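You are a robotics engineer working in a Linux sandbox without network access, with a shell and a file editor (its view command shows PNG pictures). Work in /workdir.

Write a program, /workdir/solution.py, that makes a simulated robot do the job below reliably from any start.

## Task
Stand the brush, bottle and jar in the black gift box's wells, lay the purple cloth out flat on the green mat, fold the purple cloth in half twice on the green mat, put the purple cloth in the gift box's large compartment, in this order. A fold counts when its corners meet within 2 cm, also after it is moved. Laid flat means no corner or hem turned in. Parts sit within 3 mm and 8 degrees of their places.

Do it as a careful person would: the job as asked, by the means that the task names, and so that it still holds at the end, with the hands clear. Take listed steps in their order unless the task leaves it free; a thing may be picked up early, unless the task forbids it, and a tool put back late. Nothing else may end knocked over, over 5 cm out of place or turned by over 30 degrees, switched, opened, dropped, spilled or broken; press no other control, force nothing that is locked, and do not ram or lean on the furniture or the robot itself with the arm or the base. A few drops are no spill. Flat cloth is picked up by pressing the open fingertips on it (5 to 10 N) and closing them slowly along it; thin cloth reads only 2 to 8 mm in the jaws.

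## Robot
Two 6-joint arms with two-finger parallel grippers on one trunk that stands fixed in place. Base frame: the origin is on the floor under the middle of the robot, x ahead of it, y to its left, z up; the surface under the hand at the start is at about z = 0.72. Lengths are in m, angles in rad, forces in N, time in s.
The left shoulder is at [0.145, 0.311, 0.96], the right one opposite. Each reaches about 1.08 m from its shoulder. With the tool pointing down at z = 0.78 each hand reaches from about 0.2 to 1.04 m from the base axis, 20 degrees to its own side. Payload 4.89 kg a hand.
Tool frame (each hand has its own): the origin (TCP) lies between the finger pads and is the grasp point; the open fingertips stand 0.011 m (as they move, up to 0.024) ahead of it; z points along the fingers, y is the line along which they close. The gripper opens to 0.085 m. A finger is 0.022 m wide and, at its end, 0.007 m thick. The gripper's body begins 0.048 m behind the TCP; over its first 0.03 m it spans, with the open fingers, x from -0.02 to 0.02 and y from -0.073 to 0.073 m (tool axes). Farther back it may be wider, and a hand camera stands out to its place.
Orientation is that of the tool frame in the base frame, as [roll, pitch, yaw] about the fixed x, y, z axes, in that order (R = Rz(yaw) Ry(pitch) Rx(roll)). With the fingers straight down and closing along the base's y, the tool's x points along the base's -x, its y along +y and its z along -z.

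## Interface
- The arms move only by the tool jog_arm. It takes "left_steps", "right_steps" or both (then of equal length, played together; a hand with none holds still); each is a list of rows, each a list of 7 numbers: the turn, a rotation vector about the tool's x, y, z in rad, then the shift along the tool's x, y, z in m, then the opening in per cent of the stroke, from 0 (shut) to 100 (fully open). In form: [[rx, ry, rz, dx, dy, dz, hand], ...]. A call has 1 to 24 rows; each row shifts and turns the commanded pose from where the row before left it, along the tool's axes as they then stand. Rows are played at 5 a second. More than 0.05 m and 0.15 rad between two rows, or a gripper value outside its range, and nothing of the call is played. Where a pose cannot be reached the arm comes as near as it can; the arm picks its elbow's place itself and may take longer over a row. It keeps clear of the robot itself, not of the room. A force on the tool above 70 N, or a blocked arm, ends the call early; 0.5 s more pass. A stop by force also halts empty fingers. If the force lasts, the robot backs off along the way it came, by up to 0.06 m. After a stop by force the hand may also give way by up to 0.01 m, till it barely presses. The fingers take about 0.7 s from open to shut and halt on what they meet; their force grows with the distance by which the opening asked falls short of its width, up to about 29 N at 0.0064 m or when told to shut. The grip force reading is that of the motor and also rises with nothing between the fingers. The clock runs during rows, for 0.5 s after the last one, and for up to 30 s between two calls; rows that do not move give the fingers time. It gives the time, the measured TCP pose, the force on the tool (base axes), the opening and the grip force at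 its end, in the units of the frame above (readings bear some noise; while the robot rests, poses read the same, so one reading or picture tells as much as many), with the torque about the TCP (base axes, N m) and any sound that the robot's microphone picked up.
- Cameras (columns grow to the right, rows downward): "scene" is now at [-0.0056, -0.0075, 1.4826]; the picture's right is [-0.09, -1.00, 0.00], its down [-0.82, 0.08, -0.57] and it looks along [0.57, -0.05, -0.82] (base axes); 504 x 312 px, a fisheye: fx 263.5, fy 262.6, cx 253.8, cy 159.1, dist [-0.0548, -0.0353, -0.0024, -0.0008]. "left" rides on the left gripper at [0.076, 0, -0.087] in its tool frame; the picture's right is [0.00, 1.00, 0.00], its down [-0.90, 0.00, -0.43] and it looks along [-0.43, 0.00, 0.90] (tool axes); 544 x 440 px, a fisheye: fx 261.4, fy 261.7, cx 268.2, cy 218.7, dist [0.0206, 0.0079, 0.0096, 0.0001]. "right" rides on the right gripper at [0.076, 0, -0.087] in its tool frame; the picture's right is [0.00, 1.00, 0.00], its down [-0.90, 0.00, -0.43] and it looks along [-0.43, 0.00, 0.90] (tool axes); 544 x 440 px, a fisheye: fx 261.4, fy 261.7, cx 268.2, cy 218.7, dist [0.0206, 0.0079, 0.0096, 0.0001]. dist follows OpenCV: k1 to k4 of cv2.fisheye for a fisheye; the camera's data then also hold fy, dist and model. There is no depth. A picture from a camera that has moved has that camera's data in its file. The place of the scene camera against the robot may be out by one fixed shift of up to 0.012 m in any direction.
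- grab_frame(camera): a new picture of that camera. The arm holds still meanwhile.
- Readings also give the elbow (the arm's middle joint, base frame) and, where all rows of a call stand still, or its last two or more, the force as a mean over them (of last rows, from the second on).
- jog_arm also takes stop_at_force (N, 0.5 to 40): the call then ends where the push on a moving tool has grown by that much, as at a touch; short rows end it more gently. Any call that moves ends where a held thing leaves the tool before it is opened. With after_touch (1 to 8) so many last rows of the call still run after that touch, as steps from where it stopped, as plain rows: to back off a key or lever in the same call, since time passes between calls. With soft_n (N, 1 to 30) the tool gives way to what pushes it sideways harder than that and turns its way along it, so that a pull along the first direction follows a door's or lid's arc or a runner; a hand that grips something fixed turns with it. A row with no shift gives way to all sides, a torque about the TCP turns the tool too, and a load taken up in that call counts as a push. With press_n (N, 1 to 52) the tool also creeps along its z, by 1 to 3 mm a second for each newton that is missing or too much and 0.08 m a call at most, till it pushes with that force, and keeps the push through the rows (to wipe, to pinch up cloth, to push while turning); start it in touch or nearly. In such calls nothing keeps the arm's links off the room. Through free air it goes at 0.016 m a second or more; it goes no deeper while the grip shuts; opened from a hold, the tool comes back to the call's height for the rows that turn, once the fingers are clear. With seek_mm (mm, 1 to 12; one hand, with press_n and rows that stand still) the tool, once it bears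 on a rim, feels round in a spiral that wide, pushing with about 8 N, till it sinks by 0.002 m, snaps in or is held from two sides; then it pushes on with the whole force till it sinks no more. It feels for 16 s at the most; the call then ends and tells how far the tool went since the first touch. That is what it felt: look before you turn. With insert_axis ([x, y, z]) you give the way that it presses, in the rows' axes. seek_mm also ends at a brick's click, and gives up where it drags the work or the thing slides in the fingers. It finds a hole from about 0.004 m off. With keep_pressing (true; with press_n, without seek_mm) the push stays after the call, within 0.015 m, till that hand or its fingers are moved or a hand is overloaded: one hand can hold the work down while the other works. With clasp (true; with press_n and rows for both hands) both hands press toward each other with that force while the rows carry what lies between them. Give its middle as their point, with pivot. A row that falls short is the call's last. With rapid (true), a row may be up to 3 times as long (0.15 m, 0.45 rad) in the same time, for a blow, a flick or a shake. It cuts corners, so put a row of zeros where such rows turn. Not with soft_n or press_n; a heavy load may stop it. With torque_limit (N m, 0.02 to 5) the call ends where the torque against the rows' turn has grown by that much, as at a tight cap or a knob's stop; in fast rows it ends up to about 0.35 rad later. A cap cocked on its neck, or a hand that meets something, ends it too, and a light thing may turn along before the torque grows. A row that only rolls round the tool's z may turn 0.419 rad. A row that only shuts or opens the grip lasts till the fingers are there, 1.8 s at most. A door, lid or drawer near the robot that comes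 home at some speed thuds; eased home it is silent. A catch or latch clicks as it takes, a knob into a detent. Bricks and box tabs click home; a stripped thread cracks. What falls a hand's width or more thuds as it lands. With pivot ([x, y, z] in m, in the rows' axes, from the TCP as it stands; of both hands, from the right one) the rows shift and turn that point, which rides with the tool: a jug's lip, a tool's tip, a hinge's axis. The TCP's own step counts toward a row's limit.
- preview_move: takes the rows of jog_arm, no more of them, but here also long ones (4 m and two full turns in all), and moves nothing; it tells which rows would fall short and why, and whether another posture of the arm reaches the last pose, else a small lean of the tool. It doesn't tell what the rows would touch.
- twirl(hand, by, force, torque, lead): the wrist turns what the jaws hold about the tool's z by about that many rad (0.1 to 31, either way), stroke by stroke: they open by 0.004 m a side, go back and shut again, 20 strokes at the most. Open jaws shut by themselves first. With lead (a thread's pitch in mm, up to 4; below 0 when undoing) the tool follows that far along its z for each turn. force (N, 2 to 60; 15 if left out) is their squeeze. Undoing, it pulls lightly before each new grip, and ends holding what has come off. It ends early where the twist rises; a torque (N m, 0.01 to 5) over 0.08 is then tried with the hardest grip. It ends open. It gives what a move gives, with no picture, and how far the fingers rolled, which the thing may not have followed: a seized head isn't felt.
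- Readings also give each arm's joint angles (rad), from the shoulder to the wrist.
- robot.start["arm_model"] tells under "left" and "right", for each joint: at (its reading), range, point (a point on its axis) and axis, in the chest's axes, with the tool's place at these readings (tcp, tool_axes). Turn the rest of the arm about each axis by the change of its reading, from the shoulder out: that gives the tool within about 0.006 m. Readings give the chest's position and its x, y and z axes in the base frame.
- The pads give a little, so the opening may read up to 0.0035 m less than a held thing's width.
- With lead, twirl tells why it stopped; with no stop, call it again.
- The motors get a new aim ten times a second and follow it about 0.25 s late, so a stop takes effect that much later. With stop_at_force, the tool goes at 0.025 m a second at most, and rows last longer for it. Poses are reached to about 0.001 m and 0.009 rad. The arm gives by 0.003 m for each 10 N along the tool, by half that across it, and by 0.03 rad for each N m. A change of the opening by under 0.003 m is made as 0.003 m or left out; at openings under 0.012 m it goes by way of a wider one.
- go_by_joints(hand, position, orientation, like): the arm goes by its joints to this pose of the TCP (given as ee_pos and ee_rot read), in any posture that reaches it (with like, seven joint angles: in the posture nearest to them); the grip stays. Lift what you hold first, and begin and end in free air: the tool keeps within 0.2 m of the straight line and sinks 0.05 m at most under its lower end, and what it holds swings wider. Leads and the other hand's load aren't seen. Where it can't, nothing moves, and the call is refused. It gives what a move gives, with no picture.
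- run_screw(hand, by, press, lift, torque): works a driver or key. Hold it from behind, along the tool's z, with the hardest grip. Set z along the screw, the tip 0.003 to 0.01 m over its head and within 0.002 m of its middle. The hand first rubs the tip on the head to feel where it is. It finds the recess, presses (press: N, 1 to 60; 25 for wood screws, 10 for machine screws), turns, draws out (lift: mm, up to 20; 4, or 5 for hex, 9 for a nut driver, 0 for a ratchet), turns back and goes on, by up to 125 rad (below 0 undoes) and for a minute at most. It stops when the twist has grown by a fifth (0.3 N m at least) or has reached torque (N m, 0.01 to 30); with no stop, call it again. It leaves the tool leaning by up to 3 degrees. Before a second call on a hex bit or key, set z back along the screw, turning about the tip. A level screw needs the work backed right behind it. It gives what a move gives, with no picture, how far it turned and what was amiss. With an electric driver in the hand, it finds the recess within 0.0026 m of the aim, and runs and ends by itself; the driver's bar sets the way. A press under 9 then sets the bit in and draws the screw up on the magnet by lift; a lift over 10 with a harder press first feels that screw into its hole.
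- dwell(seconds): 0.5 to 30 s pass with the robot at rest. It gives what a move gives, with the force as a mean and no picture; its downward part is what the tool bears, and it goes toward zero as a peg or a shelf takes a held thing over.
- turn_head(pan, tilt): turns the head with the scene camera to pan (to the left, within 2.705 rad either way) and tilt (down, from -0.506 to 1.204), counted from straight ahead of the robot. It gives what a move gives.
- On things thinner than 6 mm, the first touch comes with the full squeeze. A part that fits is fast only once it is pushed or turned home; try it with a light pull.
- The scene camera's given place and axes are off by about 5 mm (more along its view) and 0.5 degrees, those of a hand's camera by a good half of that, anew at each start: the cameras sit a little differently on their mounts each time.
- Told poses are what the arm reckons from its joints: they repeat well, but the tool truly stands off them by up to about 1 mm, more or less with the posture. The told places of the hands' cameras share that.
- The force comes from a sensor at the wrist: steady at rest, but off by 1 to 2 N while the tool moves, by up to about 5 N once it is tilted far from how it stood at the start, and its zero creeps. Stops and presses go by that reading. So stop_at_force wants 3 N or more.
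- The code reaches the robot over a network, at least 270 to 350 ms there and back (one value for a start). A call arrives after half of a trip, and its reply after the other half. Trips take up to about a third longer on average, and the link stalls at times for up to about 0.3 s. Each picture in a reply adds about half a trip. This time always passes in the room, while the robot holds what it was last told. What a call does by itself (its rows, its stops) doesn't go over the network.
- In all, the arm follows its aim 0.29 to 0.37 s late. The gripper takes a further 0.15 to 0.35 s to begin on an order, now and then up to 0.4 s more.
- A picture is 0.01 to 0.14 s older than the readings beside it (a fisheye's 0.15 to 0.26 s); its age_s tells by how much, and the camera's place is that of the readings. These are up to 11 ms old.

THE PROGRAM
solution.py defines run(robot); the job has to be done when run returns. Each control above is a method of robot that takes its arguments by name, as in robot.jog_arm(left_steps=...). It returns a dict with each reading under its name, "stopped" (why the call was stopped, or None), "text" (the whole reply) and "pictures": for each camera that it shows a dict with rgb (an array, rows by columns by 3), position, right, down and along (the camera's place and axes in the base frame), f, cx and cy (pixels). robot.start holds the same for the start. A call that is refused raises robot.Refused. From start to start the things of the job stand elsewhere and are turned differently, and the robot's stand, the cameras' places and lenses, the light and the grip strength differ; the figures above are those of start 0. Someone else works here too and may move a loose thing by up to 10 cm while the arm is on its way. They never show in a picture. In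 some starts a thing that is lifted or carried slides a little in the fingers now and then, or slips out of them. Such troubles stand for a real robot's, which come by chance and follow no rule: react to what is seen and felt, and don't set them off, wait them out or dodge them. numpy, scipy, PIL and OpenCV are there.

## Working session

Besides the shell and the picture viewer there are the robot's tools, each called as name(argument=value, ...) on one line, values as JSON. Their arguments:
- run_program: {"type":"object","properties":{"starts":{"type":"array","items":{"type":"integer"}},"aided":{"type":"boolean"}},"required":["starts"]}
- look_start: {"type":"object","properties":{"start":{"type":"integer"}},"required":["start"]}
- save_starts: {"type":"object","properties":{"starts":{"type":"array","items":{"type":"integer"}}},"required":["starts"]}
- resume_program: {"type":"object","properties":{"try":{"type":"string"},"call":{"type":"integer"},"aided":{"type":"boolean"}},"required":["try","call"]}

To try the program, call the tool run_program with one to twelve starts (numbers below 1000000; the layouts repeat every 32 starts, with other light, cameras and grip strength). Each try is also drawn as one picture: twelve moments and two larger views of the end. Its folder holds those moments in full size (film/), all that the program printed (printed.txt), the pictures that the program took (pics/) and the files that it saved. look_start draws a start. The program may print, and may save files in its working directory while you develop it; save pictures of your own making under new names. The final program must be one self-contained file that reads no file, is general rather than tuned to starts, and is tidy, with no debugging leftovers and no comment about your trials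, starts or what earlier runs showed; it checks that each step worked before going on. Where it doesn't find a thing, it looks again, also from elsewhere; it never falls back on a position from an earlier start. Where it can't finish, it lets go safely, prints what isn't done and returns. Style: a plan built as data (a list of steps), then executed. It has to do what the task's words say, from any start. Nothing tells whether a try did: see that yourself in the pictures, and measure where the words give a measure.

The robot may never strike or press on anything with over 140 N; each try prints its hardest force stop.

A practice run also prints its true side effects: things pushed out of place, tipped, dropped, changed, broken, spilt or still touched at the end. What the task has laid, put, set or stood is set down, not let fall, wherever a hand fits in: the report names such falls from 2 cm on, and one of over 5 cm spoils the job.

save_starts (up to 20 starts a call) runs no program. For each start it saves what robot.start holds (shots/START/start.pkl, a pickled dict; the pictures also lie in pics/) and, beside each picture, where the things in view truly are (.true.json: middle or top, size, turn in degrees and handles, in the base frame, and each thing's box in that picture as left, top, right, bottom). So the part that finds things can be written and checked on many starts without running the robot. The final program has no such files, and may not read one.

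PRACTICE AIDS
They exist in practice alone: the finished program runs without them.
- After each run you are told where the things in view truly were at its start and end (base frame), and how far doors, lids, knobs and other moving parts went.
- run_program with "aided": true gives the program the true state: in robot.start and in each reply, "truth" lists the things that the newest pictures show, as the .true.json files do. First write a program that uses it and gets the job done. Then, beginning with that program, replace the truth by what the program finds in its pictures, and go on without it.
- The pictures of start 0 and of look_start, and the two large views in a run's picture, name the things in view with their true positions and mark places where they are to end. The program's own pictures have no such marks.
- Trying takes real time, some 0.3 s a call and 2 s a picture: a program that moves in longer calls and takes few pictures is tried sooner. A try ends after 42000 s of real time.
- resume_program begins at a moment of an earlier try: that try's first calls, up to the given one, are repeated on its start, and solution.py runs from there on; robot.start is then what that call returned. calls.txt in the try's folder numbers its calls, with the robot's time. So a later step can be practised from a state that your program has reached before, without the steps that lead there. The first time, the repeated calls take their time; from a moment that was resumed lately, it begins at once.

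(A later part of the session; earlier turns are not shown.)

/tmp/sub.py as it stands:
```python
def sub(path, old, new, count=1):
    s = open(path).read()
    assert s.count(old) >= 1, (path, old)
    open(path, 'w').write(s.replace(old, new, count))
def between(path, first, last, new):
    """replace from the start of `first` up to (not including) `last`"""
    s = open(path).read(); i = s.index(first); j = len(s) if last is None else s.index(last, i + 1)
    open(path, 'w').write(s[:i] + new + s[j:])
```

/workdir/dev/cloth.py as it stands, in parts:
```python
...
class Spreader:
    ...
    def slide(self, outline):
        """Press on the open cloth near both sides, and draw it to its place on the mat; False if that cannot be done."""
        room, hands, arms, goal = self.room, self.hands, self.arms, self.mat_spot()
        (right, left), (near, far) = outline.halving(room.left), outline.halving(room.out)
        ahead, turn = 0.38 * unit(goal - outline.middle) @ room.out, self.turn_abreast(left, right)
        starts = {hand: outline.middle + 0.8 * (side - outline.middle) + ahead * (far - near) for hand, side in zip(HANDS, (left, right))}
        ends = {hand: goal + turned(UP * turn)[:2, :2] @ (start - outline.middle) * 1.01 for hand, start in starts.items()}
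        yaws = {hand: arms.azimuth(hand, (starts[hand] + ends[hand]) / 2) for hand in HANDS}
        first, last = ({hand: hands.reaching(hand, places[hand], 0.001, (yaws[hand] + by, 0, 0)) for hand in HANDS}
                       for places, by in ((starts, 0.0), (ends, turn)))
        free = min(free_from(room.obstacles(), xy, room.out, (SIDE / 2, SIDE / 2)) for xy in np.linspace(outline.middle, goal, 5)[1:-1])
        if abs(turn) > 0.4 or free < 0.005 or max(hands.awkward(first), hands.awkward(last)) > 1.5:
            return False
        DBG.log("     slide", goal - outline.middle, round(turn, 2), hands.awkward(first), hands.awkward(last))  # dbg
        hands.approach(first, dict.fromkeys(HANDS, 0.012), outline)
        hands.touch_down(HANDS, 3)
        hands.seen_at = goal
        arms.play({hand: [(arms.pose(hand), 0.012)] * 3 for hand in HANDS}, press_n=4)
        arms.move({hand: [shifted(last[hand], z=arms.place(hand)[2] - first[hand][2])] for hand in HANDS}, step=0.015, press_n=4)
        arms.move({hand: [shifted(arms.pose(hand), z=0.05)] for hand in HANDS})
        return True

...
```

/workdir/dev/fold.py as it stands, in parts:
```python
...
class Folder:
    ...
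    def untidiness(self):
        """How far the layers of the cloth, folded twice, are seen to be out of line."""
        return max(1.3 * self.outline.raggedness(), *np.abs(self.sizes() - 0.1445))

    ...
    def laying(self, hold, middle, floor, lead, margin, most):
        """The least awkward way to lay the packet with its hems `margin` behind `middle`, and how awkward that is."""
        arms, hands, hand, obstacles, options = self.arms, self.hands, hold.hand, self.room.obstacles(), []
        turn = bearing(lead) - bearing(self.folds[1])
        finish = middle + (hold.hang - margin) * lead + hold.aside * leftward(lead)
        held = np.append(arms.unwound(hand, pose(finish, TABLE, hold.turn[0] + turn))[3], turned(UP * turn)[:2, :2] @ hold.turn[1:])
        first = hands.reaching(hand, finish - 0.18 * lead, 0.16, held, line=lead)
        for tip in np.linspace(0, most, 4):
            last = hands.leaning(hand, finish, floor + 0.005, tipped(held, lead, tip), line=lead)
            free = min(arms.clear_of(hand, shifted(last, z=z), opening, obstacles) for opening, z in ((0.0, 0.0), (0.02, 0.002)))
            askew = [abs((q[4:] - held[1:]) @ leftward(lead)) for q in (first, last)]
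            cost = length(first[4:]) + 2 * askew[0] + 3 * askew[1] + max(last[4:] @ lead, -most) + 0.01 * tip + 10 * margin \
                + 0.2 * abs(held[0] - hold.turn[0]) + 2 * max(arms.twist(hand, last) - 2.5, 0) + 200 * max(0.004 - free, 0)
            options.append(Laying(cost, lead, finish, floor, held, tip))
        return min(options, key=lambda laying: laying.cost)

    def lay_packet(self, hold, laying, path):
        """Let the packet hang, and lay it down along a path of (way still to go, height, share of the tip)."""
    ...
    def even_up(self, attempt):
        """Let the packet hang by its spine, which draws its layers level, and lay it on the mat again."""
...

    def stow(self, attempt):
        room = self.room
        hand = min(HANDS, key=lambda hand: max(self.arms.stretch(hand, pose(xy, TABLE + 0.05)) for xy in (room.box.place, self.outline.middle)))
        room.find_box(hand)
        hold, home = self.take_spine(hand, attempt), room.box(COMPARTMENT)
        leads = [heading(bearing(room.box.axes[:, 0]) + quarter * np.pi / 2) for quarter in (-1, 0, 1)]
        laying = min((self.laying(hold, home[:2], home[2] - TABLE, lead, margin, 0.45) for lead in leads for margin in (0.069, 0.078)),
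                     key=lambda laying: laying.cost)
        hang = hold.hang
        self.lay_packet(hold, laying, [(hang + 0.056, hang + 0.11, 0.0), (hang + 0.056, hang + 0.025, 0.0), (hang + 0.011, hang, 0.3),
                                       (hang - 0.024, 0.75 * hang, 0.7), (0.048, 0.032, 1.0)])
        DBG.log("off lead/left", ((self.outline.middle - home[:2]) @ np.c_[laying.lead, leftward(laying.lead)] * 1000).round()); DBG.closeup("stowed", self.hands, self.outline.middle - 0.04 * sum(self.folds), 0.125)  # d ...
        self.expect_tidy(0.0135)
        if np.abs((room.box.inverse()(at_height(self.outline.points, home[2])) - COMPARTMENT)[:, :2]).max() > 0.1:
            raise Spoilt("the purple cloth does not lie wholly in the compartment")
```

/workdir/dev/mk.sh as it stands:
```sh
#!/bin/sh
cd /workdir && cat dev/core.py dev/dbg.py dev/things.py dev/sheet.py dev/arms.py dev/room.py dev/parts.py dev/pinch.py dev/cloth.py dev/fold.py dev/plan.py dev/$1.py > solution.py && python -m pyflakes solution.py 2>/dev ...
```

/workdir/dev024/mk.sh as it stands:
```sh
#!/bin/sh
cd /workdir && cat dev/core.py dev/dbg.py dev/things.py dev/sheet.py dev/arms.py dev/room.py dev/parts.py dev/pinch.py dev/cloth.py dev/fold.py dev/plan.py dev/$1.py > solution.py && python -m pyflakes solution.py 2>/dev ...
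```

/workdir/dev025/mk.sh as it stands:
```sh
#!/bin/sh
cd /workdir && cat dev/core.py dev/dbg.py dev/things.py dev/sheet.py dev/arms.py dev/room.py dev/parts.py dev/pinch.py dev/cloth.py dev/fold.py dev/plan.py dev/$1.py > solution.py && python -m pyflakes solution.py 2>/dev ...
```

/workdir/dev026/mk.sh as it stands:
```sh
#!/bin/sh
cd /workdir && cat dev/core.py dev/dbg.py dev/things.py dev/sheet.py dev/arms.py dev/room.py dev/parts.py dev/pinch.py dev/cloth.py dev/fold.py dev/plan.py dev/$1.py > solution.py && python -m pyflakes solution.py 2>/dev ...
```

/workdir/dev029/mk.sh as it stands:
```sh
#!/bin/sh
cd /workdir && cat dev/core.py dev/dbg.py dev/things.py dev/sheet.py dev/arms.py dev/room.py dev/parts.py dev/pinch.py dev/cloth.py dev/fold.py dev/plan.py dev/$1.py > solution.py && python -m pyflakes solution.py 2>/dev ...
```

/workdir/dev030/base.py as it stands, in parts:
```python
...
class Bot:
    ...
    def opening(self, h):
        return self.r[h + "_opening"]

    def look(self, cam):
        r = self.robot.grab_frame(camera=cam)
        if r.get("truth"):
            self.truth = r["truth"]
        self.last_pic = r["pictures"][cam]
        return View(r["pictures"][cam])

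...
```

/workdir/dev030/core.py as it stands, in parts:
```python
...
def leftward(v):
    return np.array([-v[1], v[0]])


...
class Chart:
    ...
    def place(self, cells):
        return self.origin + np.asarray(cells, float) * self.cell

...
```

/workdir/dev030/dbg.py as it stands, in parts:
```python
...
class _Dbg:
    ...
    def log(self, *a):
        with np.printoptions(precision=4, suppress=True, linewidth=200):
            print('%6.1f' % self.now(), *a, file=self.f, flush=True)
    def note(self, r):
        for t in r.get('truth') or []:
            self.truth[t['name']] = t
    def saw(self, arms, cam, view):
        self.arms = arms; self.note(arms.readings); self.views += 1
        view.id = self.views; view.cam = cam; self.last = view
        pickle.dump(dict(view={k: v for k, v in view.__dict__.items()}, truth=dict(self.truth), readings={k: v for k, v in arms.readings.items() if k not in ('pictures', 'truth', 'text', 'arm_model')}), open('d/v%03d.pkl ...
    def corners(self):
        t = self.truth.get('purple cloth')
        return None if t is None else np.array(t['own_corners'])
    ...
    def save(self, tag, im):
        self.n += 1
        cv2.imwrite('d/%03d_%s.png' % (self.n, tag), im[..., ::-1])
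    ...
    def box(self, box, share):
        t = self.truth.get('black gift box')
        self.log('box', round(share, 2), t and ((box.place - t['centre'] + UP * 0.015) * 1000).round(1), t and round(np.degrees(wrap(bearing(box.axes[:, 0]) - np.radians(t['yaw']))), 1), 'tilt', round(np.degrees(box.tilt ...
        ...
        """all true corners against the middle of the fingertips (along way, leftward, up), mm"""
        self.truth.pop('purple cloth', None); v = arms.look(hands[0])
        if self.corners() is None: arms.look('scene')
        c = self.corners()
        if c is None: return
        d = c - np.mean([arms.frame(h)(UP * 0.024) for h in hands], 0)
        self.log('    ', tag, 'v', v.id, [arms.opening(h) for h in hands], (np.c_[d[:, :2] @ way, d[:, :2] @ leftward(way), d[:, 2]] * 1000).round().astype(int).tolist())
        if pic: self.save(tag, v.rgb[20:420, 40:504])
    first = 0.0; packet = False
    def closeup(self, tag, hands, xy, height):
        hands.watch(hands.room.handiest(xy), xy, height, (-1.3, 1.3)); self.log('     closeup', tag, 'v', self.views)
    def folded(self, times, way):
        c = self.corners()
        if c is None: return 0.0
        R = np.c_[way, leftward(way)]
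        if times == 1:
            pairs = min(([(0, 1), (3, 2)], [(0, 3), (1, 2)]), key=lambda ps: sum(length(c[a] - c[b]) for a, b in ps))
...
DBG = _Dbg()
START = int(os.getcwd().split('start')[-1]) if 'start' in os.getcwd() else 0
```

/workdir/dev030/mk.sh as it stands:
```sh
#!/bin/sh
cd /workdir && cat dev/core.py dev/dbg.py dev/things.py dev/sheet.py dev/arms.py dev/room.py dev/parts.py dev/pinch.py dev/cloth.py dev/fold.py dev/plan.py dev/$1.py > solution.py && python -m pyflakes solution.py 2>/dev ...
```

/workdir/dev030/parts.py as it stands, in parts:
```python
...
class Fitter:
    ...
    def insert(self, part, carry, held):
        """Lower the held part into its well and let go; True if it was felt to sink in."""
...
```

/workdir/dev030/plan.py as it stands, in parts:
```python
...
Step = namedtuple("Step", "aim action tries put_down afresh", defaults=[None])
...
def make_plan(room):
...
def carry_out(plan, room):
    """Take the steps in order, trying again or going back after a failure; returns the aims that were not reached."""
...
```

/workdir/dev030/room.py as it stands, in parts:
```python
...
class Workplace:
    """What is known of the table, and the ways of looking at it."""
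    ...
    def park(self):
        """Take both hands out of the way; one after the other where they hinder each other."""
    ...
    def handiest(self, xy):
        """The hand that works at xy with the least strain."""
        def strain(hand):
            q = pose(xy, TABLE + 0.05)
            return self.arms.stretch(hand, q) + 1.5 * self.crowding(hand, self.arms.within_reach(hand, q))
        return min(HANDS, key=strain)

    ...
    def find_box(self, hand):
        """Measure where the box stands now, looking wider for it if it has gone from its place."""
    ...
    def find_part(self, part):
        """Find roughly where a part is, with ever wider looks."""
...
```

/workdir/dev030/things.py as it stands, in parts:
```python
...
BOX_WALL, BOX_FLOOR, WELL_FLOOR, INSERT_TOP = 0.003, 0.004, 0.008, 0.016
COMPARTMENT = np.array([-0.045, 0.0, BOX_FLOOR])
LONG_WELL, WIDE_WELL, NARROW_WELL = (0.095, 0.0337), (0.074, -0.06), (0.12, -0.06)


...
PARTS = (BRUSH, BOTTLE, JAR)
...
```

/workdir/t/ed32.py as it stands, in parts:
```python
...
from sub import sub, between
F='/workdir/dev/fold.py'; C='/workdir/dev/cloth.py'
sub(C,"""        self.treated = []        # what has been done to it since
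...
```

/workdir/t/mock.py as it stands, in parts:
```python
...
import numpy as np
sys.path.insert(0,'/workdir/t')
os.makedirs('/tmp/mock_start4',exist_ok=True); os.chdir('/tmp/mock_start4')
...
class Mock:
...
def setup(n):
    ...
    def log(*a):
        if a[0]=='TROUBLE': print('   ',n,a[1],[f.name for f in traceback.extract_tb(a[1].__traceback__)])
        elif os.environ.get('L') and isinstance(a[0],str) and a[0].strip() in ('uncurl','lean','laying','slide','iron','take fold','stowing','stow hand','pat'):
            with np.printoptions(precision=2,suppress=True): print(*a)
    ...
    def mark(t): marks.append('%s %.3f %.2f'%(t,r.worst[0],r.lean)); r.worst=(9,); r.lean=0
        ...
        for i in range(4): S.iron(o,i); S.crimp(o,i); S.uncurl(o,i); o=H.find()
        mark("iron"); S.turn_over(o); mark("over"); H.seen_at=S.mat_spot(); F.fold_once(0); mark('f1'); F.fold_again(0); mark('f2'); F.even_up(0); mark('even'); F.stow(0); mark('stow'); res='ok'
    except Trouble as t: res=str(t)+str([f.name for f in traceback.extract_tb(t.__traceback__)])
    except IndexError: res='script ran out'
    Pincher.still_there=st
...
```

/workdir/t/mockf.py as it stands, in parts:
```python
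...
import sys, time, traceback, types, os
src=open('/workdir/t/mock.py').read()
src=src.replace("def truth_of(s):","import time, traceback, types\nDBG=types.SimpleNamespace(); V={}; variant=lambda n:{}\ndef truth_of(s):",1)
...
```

```bash
cd /workdir; df -h /workdir | tail -1; du -sh runs; cat > t/ed33.py <<'EOF'
import sys; sys.path.insert(0,'/workdir/t')
from sub import sub, between
F='/workdir/dev/fold.py'
sub(F,"finish - 0.18 * lead, 0.16","finish - 0.22 * lead, 0.16")
sub(F,"""    def stow(self, attempt):
""",'''    def stow(self, attempt):
        """Lay the packet in the compartment, drawing its hems in over the rim so that none gets tucked under."""
''')
between(F,"""        hang = hold.hang
        self.lay_packet(hold, laying, [(hang + 0.056""",'        DBG.log("off lead/left"',"""        hang, rim = hold.hang, (laying.finish - home[:2]) @ laying.lead + COMPARTMENT_SIDE / 2
        self.lay_packet(hold, laying, [(rim + 0.07, hang + 0.11, 0.0), (rim + 0.07, hang + 0.025, 0.0), (rim + 0.055, hang - 0.005, 0.0),
                                       (rim + 0.015, hang - 0.022, 0.3), (rim - 0.047, 0.105, 0.6), (rim - 0.077, 0.078, 1.0),
                                       (rim - 0.092, 0.05, 1.0), (0.048, 0.032, 1.0)])
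""")
sub(F,"- COMPARTMENT)[:, :2]).max() > 0.1:","- COMPARTMENT)[:, :2]).max() > COMPARTMENT_SIDE / 2 + 0.005:")
sub('/workdir/dev/things.py',"COMPARTMENT = np.array([-0.045, 0.0, BOX_FLOOR])\n","COMPARTMENT = np.array([-0.045, 0.0, BOX_FLOOR])\nCOMPARTMENT_SIDE = 0.19\n")
sub('/workdir/dev/dbg.py',"        pickle.dump(dict(view=","        if self.keep: pickle.dump(dict(view=")
sub('/workdir/dev/dbg.py',"    first = 0.0; packet = False","    first = 0.0; packet = False; keep = False")
EOF
python t/ed33.py; cat > dev/e24.py <<'EOF'


ORDER = [200, 202, 203, 204, 205, 206, 209, 210, 201, 208, 211, 188]
K = ORDER.index(START) if START in ORDER else 0
CAP = 6300
V = {}


def variant(k):
    return {}


def stow_path(name, hang, rim):
    A = [(hang + 0.056, hang + 0.06, 0.0), (hang + 0.056, hang + 0.025, 0.0), (hang + 0.011, hang, 0.3), (hang - 0.024, 0.75 * hang, 0.7), (0.048, 0.032, 1.0)]
    B = [(rim + 0.035, hang + 0.06, 0.0), (rim + 0.035, hang + 0.025, 0.0), (rim + 0.02, hang - 0.004, 0.0), (rim - 0.03, hang - 0.008, 0.3), (rim - 0.073, 0.113, 0.7),
         (rim - 0.099, 0.083, 1.0), (rim - 0.11, 0.056, 1.0), (0.04, 0.032, 1.0)]
    C = [(rim + 0.07, hang + 0.06, 0.0), (rim + 0.07, hang + 0.025, 0.0), (rim + 0.055, hang - 0.005, 0.0), (rim + 0.015, hang - 0.022, 0.3), (rim - 0.047, 0.105, 0.6),
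         (rim - 0.077, 0.078, 1.0), (rim - 0.092, 0.05, 1.0), (0.048, 0.032, 1.0)]
    D = [(rim + 0.09, hang + 0.06, 0.0), (rim + 0.09, hang + 0.025, 0.0), (rim + 0.075, hang - 0.005, 0.0), (rim + 0.04, hang - 0.025, 0.3), (rim - 0.01, 0.08, 0.8),
         (rim - 0.05, 0.05, 1.0), (0.08, 0.036, 1.0), (0.045, 0.028, 1.0)]
    return dict(A=A, B=B, C=C, D=D)[name]


def real():
    return time.time() - DBG.t0


def experiment(room, plan):
    F = DBG.folder
    hands, arms, lay = F.hands, F.arms, F.lay_packet
    call = arms.call

    def timed_call(control, **arguments):
        if real() > CAP:
            raise SystemExit("time")
        return call(control, **arguments)
    arms.call = timed_call
    room.has_time = lambda: True

    def measure(tag, hand, lead):
        DBG.truth.pop('purple cloth', None)
        v = arms.look(hand)
        if DBG.corners() is None:
            arms.look("scene")
        c = DBG.corners()
        if c is not None:
            d = c - room.box(COMPARTMENT)
            DBG.log("LAID", tag, "v", v.id, round(np.linalg.norm(c[:, None] - c, axis=2).max() * 1000), "top", round(1000 * (DBG.truth['purple cloth']['top_z'] - room.box(COMPARTMENT)[2])),
                    (np.c_[d[:, :2] @ lead, d[:, :2] @ leftward(lead), d[:, 2]] * 1000).round().astype(int).tolist(), arms.opening(hand), DBG.truth.get('black gift box', {}).get('centre'))
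        DBG.save("laid" + tag, v.rgb[20:420])

    def trials(hold, laying, path):
        if not laying.floor:
            return lay(hold, laying, path)
        DBG.keep = True
        rim = (laying.finish - room.box(COMPARTMENT)[:2]) @ laying.lead + COMPARTMENT_SIDE / 2
        order = ["CADBDCBADBCD", "DBCACDBCADBC", "BDACBCDABDCD"][K % 3]
        for k in range(60):
            name, last = order[k % 12], real() > CAP - 330
            steps = stow_path(name, hold.hang, rim)
            if k == 0:
                steps[0] = (steps[0][0], hold.hang + 0.11, 0.0)
            if not last:
                hands.let_go, F.look_folded = (lambda *a, **k: None), (lambda *a, **k: None)
            try:
                lay(hold, laying, steps)
            finally:
                hands.__dict__.pop("let_go", None); F.__dict__.pop("look_folded", None)
            measure(name + "final" * last, hold.hand, laying.lead)
            if last:
                DBG.log("untidy", F.untidiness())
                DBG.closeup("stowed", hands, F.outline.middle - 0.04 * sum(F.folds), 0.125)
                raise SystemExit("done")
            hold = hold._replace(turn=laying.turn, tip=laying.tip)
    F.lay_packet = trials
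    plan = [step for step in plan if not step.aim.startswith("even up")]
    if K >= 9:
        plan = [step for step in plan if not step.aim.startswith("stand")]
        plan.insert(2, Step("spot", lambda attempt: (room.find_part(PARTS[0]), room.find_box(room.handiest(room.box.place[:2]))), 3, lambda: None))
    return plan


def run(robot):
    room = Workplace(robot)
    try:
        DBG.arms = room.arms; DBG.note(robot.start)
        plan = make_plan(room)
        if robot.start.get("truth"):
            plan = experiment(room, plan)
        DBG.log("undone", carry_out(plan, room))
        room.park()
    except (Trouble, SystemExit) as t:
        DBG.log('END', t)
    except Exception:
        DBG.log(traceback.format_exc()); print('crash')
    DBG.log('real', time.time() - DBG.t0)
EOF
sh dev/mk.sh e24; L=1 python t/mock.py 0 4 16 19 23 28 31 2>&1 | grep -v "^     iron\|uncurl\|lean " | cut -c1-260
```

```text
/dev/vda        252G  3.4G   78G   5% /
997M	runs
     slide [0.19 0.06] 0.0 0.0 0.012799999999972458
     take fold 0.046 (7, 0.026, 0.0045) 0.36
     laying 0.68 lead [0. 1.] tip 0.68 at [ 0.72 -0.2 ]
     take fold 0.045 (12, 0.022, 0.0084) 0.7
     laying 0.57 lead [-1.  0.] tip 0.6 at [ 0.65 -0.15]
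     stowing right [0.12 0.6  0.12] [-1.  0.]
     stowing left [0.3  0.45 0.12] [-1.  0.]
0 ok 0 t 567 flat 0.077 0.09 | iron 0.291 0.37 | over 0.032 0.00 | f1 0.008 0.68 | f2 0.050 0.62 | even 0.338 0.60 | stow 0.185 0.60 short 0 work [ 0.54 -0.28] mat [ 0.76 -0.26] [ 0.72 -0.22] 16
     take fold 0.046 (7, 0.026, 0.0045) 0.17
     laying 0.59 lead [-0.  1.] tip 0.68 at [0.48 0.01]
     take fold 0.045 (12, 0.022, 0.0084) 0.65
     laying 0.49 lead [-1.  0.] tip 0.6 at [0.55 0.01]
     stowing left [0.12 0.6  0.12] [-1.  0.]
     stowing right [0.26 0.45 0.12] [-1.    0.05]
4 ok 0 t 541 flat 0.276 0.00 | iron 0.251 0.35 | over 0.062 0.00 | f1 0.021 0.68 | f2 0.050 0.62 | even 0.237 0.60 | stow 0.236 0.60 short 0.0 work [0.5  0.07] mat [0.44 0.01] [0.48 0.  ] 8
     slide [0.16 0.06] 0.0 0.06479999999986408 0.4607999999990965
     take fold 0.046 (7, 0.026, 0.0045) 0.82
     laying 1.42 lead [-0.  1.] tip 0.68 at [ 0.72 -0.3 ]
     take fold 0.045 (12, 0.022, 0.0084) 0.64
     laying 1.03 lead [-1.  0.] tip 0.6 at [ 0.65 -0.3 ]
     stowing right [0.12 0.6  0.12] [-1.  0.]
     stowing right [0.29 0.45 0.12] [-0.99  0.14]
16 ok 0 t 595 flat 0.098 0.48 | iron 0.205 0.68 | over 0.024 0.28 | f1 0.008 0.79 | f2 0.019 0.79 | even 0.375 0.60 | stow 0.311 0.60 short 0.001 work [ 0.56 -0.43] mat [ 0.76 -0.41] [ 0.72 -0.37] 19
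     slide [0.19 0.08] 0.0 0.09679999999979898 1.4368171264337586
     take fold 0.046 (7, 0.026, 0.0045) 0.94
     laying 3.33 lead [0. 1.] tip 0.34 at [ 0.77 -0.3 ]
     take fold 0.045 (12, 0.022, 0.0084) 0.85
     laying 1.84 lead [-1. -0.] tip 0.6 at [ 0.7  -0.28]
     stowing right [0.12 0.6  0.12] [-1. -0.]
     stowing right [0.33 0.45 0.12] [-1.   -0.03]
19 ok 0 t 569 flat 0.101 0.62 | iron 0.230 0.35 | over 0.023 0.33 | f1 -0.005 0.92 | f2 0.054 0.84 | even 0.378 0.60 | stow 0.333 0.60 short 0.0 work [ 0.57 -0.44] mat [ 0.81 -0.36] [ 0.76 -0.36] 26
     slide [0.16 0.07] 0.0 0.11519999999976187 0.6682707308467222
     take fold 0.046 (7, 0.026, 0.0045) 0.74
     laying 1.88 lead [-0.  1.] tip 0.68 at [ 0.72 -0.33]
     take fold 0.045 (12, 0.022, 0.0084) 0.68
     laying 0.79 lead [-1.  0.] tip 0.6 at [ 0.65 -0.3 ]
     stowing right [0.12 0.6  0.12] [-1.  0.]
     stowing right [0.27 0.45 0.12] [-0.99  0.1 ]
23 ok 0 t 586 flat 0.104 0.52 | iron 0.200 0.70 | over 0.020 0.35 | f1 0.015 0.86 | f2 0.038 0.70 | even 0.375 0.60 | stow 0.325 0.60 short 0.002 work [ 0.56 -0.45] mat [ 0.76 -0.41] [ 0.72 -0.38] 18
     slide [0.28 0.06] 0.0 0.0 0.5831999999988682
     take fold 0.046 (7, 0.026, 0.0045) 0.94
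     laying 1.17 lead [0. 1.] tip 0.68 at [ 0.77 -0.28]
     take fold 0.045 (12, 0.022, 0.0084) 0.72
     laying 0.91 lead [-1.  0.] tip 0.6 at [ 0.7  -0.25]
     stowing right [0.12 0.6  0.12] [-1.  0.]
     stowing right [0.69 0.45 0.12] [-1.   -0.05]
28 ok 0 t 583 flat 0.082 0.54 | iron 0.261 0.68 | over 0.017 0.08 | f1 -0.007 0.74 | f2 0.051 0.73 | even 0.371 0.60 | stow 0.221 0.60 short 0 work [ 0.5  -0.38] mat [ 0.81 -0.36] [ 0.77 -0.32] 16
     take fold 0.046 (7, 0.026, 0.0045) 0.18
     laying 0.3 lead [ 0.71 -0.71] tip 0.68 at [0.53 0.14]
     take fold 0.045 (12, 0.022, 0.0084) 0.66
     laying 0.72 lead [-0.71 -0.71] tip 0.6 at [0.58 0.19]
     stowing left [0.12 0.6  0.12] [-0.71 -0.71]
     stowing right [1.38 0.   0.12] [ 0.88 -0.47]
31 ok 0 t 539 flat 0.287 0.00 | iron 0.254 0.35 | over 0.032 0.00 | f1 0.046 0.68 | f2 0.050 0.62 | even 0.292 0.60 | stow 0.107 0.60 short 0.0 work [0.56 0.09] mat [0.59 0.04] [0.58 0.08] 9
```

```bash
cd /workdir; sed -i 's/max(hands.awkward(first), hands.awkward(last)) > 1.5:/max(hands.awkward(first), hands.awkward(last)) > 1.9:/' dev/cloth.py; sh dev/mk.sh e24
python - <<'EOF'
s=open('/workdir/t/mock.py').read()
s=s.replace("F.even_up(0); mark('even'); F.stow(0); mark('stow'); res='ok'","DBG.folder=F; cnt=[0]; P2=experiment(room,make_plan(room)[:0]) if False else None; experiment(room,[]); tt=r.r['t']; real=lambda:(r.r['t']-tt)*7.5+5000; F.stow(0); res='ok'")
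s=s.replace("    except IndexError: res='script ran out'","    except SystemExit as e: res='exit '+str(e); mark('stow')")
s=s.replace("'stow hand','pat')","'stow hand','pat','LAID')")
open('/workdir/t/mockx.py','w').write(s)
EOF
L=1 python t/mockx.py 0 4 2>&1 | grep -v "^     iron\|uncurl\|lean " | cut -c1-200; python - <<'EOF'
import sys; sys.argv=sys.argv[:1]
exec(open('/workdir/t/mock.py').read())
T,r,room=setup(3); r2=Mock(3); r2.start=dict(r2.start, truth=list(T.values()))
W=Workplace.__init__
def init(s,robot): W(s,robot); robot.arms=s.arms
Workplace.__init__=init
K=10; run(r2); print(open('log.txt').read()[-900:])
EOF
```

```text
     slide [0.19 0.06] 0.0 0.0 0.012799999999972458
     take fold 0.046 (7, 0.026, 0.0045) 0.36
     laying 0.68 lead [0. 1.] tip 0.68 at [ 0.72 -0.2 ]
     take fold 0.045 (12, 0.022, 0.0084) 0.7
     laying 0.57 lead [-1.  0.] tip 0.6 at [ 0.65 -0.15]
     stowing left [0.3  0.45 0.12] [-1.  0.]
     stowing left [0.3  0.45 0.12] [-1.  0.]
     stowing left [0.3  0.45 0.12] [-1.  0.]
     stowing left [0.3  0.45 0.12] [-1.  0.]
     stowing left [0.3  0.45 0.12] [-1.  0.]
     stowing left [0.3  0.45 0.12] [-1.  0.]
     stowing left [0.3  0.45 0.12] [-1.  0.]
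     stowing left [0.3  0.45 0.12] [-1.  0.]
     stowing left [0.3  0.45 0.12] [-1.  0.]
     stowing left [0.3  0.45 0.12] [-1.  0.]
     stowing left [0.3  0.45 0.12] [-1.  0.]
     stowing left [0.3  0.45 0.12] [-1.  0.]
0 exit done 0 t 630 flat 0.077 0.09 | iron 0.291 0.37 | over 0.032 0.00 | f1 0.008 0.68 | f2 0.050 0.62 | stow 0.179 0.60 short 0 work [ 0.54 -0.28] mat [ 0.76 -0.26] [ 0.72 -0.22] 11
     take fold 0.046 (7, 0.026, 0.0045) 0.17
     laying 0.59 lead [-0.  1.] tip 0.68 at [0.48 0.01]
     take fold 0.045 (12, 0.022, 0.0084) 0.65
     laying 0.49 lead [-1.  0.] tip 0.6 at [0.55 0.01]
     stowing right [0.26 0.45 0.12] [-1.    0.05]
     stowing right [0.26 0.45 0.12] [-1.    0.05]
     stowing right [0.26 0.45 0.12] [-1.    0.05]
     stowing right [0.26 0.45 0.12] [-1.    0.05]
     stowing right [0.26 0.45 0.12] [-1.    0.05]
     stowing right [0.26 0.45 0.12] [-1.    0.05]
     stowing right [0.26 0.45 0.12] [-1.    0.05]
     stowing right [0.26 0.45 0.12] [-1.    0.05]
     stowing right [0.26 0.45 0.12] [-1.    0.05]
     stowing right [0.26 0.45 0.12] [-1.    0.05]
     stowing right [0.26 0.45 0.12] [-1.    0.05]
     stowing right [0.26 0.45 0.12] [-1.    0.05]
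     stowing right [0.26 0.45 0.12] [-1.    0.05]
4 exit done 0 t 605 flat 0.276 0.00 | iron 0.251 0.35 | over 0.062 0.00 | f1 0.021 0.68 | f2 0.050 0.62 | stow 0.231 0.60 short 0.0 work [0.5  0.07] mat [0.44 0.01] [0.48 0.  ] 10
    4 s  find the green mat and the gift box: done
   71 s  calibrate the hands' cameras: done
  101 s  spot: done
  140 s  the purple cloth does not trail from the hand
  183 s  the purple cloth does not trail from the hand
  225 s  the purple cloth does not trail from the hand
  268 s  the purple cloth does not trail from the hand
  309 s  the purple cloth does not trail from the hand
  352 s  the purple cloth does not trail from the hand
  394 s  the purple cloth does not trail from the hand
  436 s  the purple cloth does not trail from the hand
  478 s  the purple cloth does not trail from the hand
  519 s  the purple cloth does not trail from the hand
  561 s  the purple cloth does not trail from the hand
  604 s  the purple cloth does not trail from the hand
  646 s  the purple cloth does not trail from the hand
  689 s  the purple cloth does not trail from the hand
  731 s  the purple cloth does not trail from the hand
  772 s  the purple cloth does not trail from the hand
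  814 s  the purple cloth does not trail from the hand
  856 s  the purple cloth does not trail from the hand
  897 s  the purple cloth does not trail from the hand
  940 s  the purple cloth does not trail from the hand
  982 s  the purple cloth does not trail from the hand
 1025 s  the purple cloth does not trail from the hand
 1067 s  the purple cloth does not trail from the hand
 1110 s  the purple cloth does not trail from the hand
 1152 s  the purple cloth does not trail from the hand
 1193 s  the purple cloth does not trail from the hand
 1193 s  lay the purple cloth out flat on the green mat: the purple cloth does not come flat
 1235 s  the purple cloth does not trail from the hand
 1278 s  the purple cloth does not trail from the hand
 1320 s  the purple cloth does not trail from the hand
 1361 s  the purple cloth does not trail from the hand
 1403 s  the purple cloth does not trail from the hand
 1443 s  the purple cloth does not trail from the hand
 1485 s  the purple cloth does not trail from the hand
 1527 s  the purple cloth does not trail from the hand
 1569 s  the purple cloth does not trail from the hand
 1612 s  the purple cloth does not trail from the hand
 1653 s  the purple cloth does not trail from the hand
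 1696 s  the purple cloth does not trail from the hand
 1738 s  the purple cloth does not trail from the hand
 1781 s  the purple cloth does not trail from the hand
 1823 s  the purple cloth does not trail from the hand
 1865 s  the purple cloth does not trail from the hand
 1906 s  the purple cloth does not trail from the hand
 1948 s  the purple cloth does not trail from the hand
 1990 s  the purple cloth does not trail from the hand
 2031 s  the purple cloth does not trail from the hand
 2073 s  the purple cloth does not trail from the hand
 2115 s  the purple cloth does not trail from the hand
 2157 s  the purple cloth does not trail from the hand
 2198 s  the purple cloth does not trail from the hand
 2240 s  the purple cloth does not trail from the hand
 2283 s  the purple cloth does not trail from the hand
 2283 s  lay the purple cloth out flat on the green mat: the purple cloth does not come flat
 2325 s  the purple cloth does not trail from the hand
 2368 s  the purple cloth does not trail from the hand
 2410 s  the purple cloth does not trail from the hand
 2450 s  the purple cloth does not trail from the hand
 2492 s  the purple cloth does not trail from the hand
 2535 s  the purple cloth does not trail from the hand
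 2577 s  the purple cloth does not trail from the hand
 2620 s  the purple cloth does not trail from the hand
 2662 s  the purple cloth does not trail from the hand
 2705 s  the purple cloth does not trail from the hand
 2747 s  the purple cloth does not trail from the hand
 2787 s  the purple cloth does not trail from the hand
 2829 s  the purple cloth does not trail from the hand
 2871 s  the purple cloth does not trail from the hand
 2913 s  the purple cloth does not trail from the hand
 2956 s  the purple cloth does not trail from the hand
 2997 s  the purple cloth does not trail from the hand
 3039 s  the purple cloth does not trail from the hand
 3081 s  the purple cloth does not trail from the hand
 3124 s  the purple cloth does not trail from the hand
 3166 s  the purple cloth does not trail from the hand
 3209 s  the purple cloth does not trail from the hand
 3250 s  the purple cloth does not trail from the hand
 3293 s  the purple cloth does not trail from the hand
 3335 s  the purple cloth does not trail from the hand
 3377 s  the purple cloth does not trail from the hand
 3377 s  lay the purple cloth out flat on the green mat: the purple cloth does not come flat
ght', [0.47, 0.0, -0.0], 0.0031, np.int64(20))]
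3335.2 TROUBLE the purple cloth does not trail from the hand
3346.0 heap v 181 open 0.2 top 82 sides [113 112 205 115] dg [204  95] [[-98, -317, 5], [-211, -320, 1], [-280, -408, 1], [-176, -232, 10]]
3346.0      seen 0.23 [180 129 141 174] gaps [ 37  30  16 -13] [37 30 16 -4] flaw 163.2
3354.2 stopped touch
3358.4      press (7, 0.085, 0.0) [('right', [0.0, 0.0, 0.0], [0.0, 0.0, 0.0], -0.005, 0.0031)]
3360.0      nip [('right', [-0.29, 0.0, 0.0], 0.0031, np.int64(20))]
3376.8 TROUBLE the purple cloth does not trail from the hand
3376.8 TROUBLE the purple cloth does not come flat
3380.6 undone ['lay the purple cloth out flat on the green mat', 'fold the purple cloth in half', 'fold the purple cloth in half again', 'put the purple cloth in the large compartment', 'see that the parts still stand in their wells']
3388.2 real 63.28343152999878
```

```bash
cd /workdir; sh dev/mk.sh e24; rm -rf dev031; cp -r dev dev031
```

```text
(no output)
```

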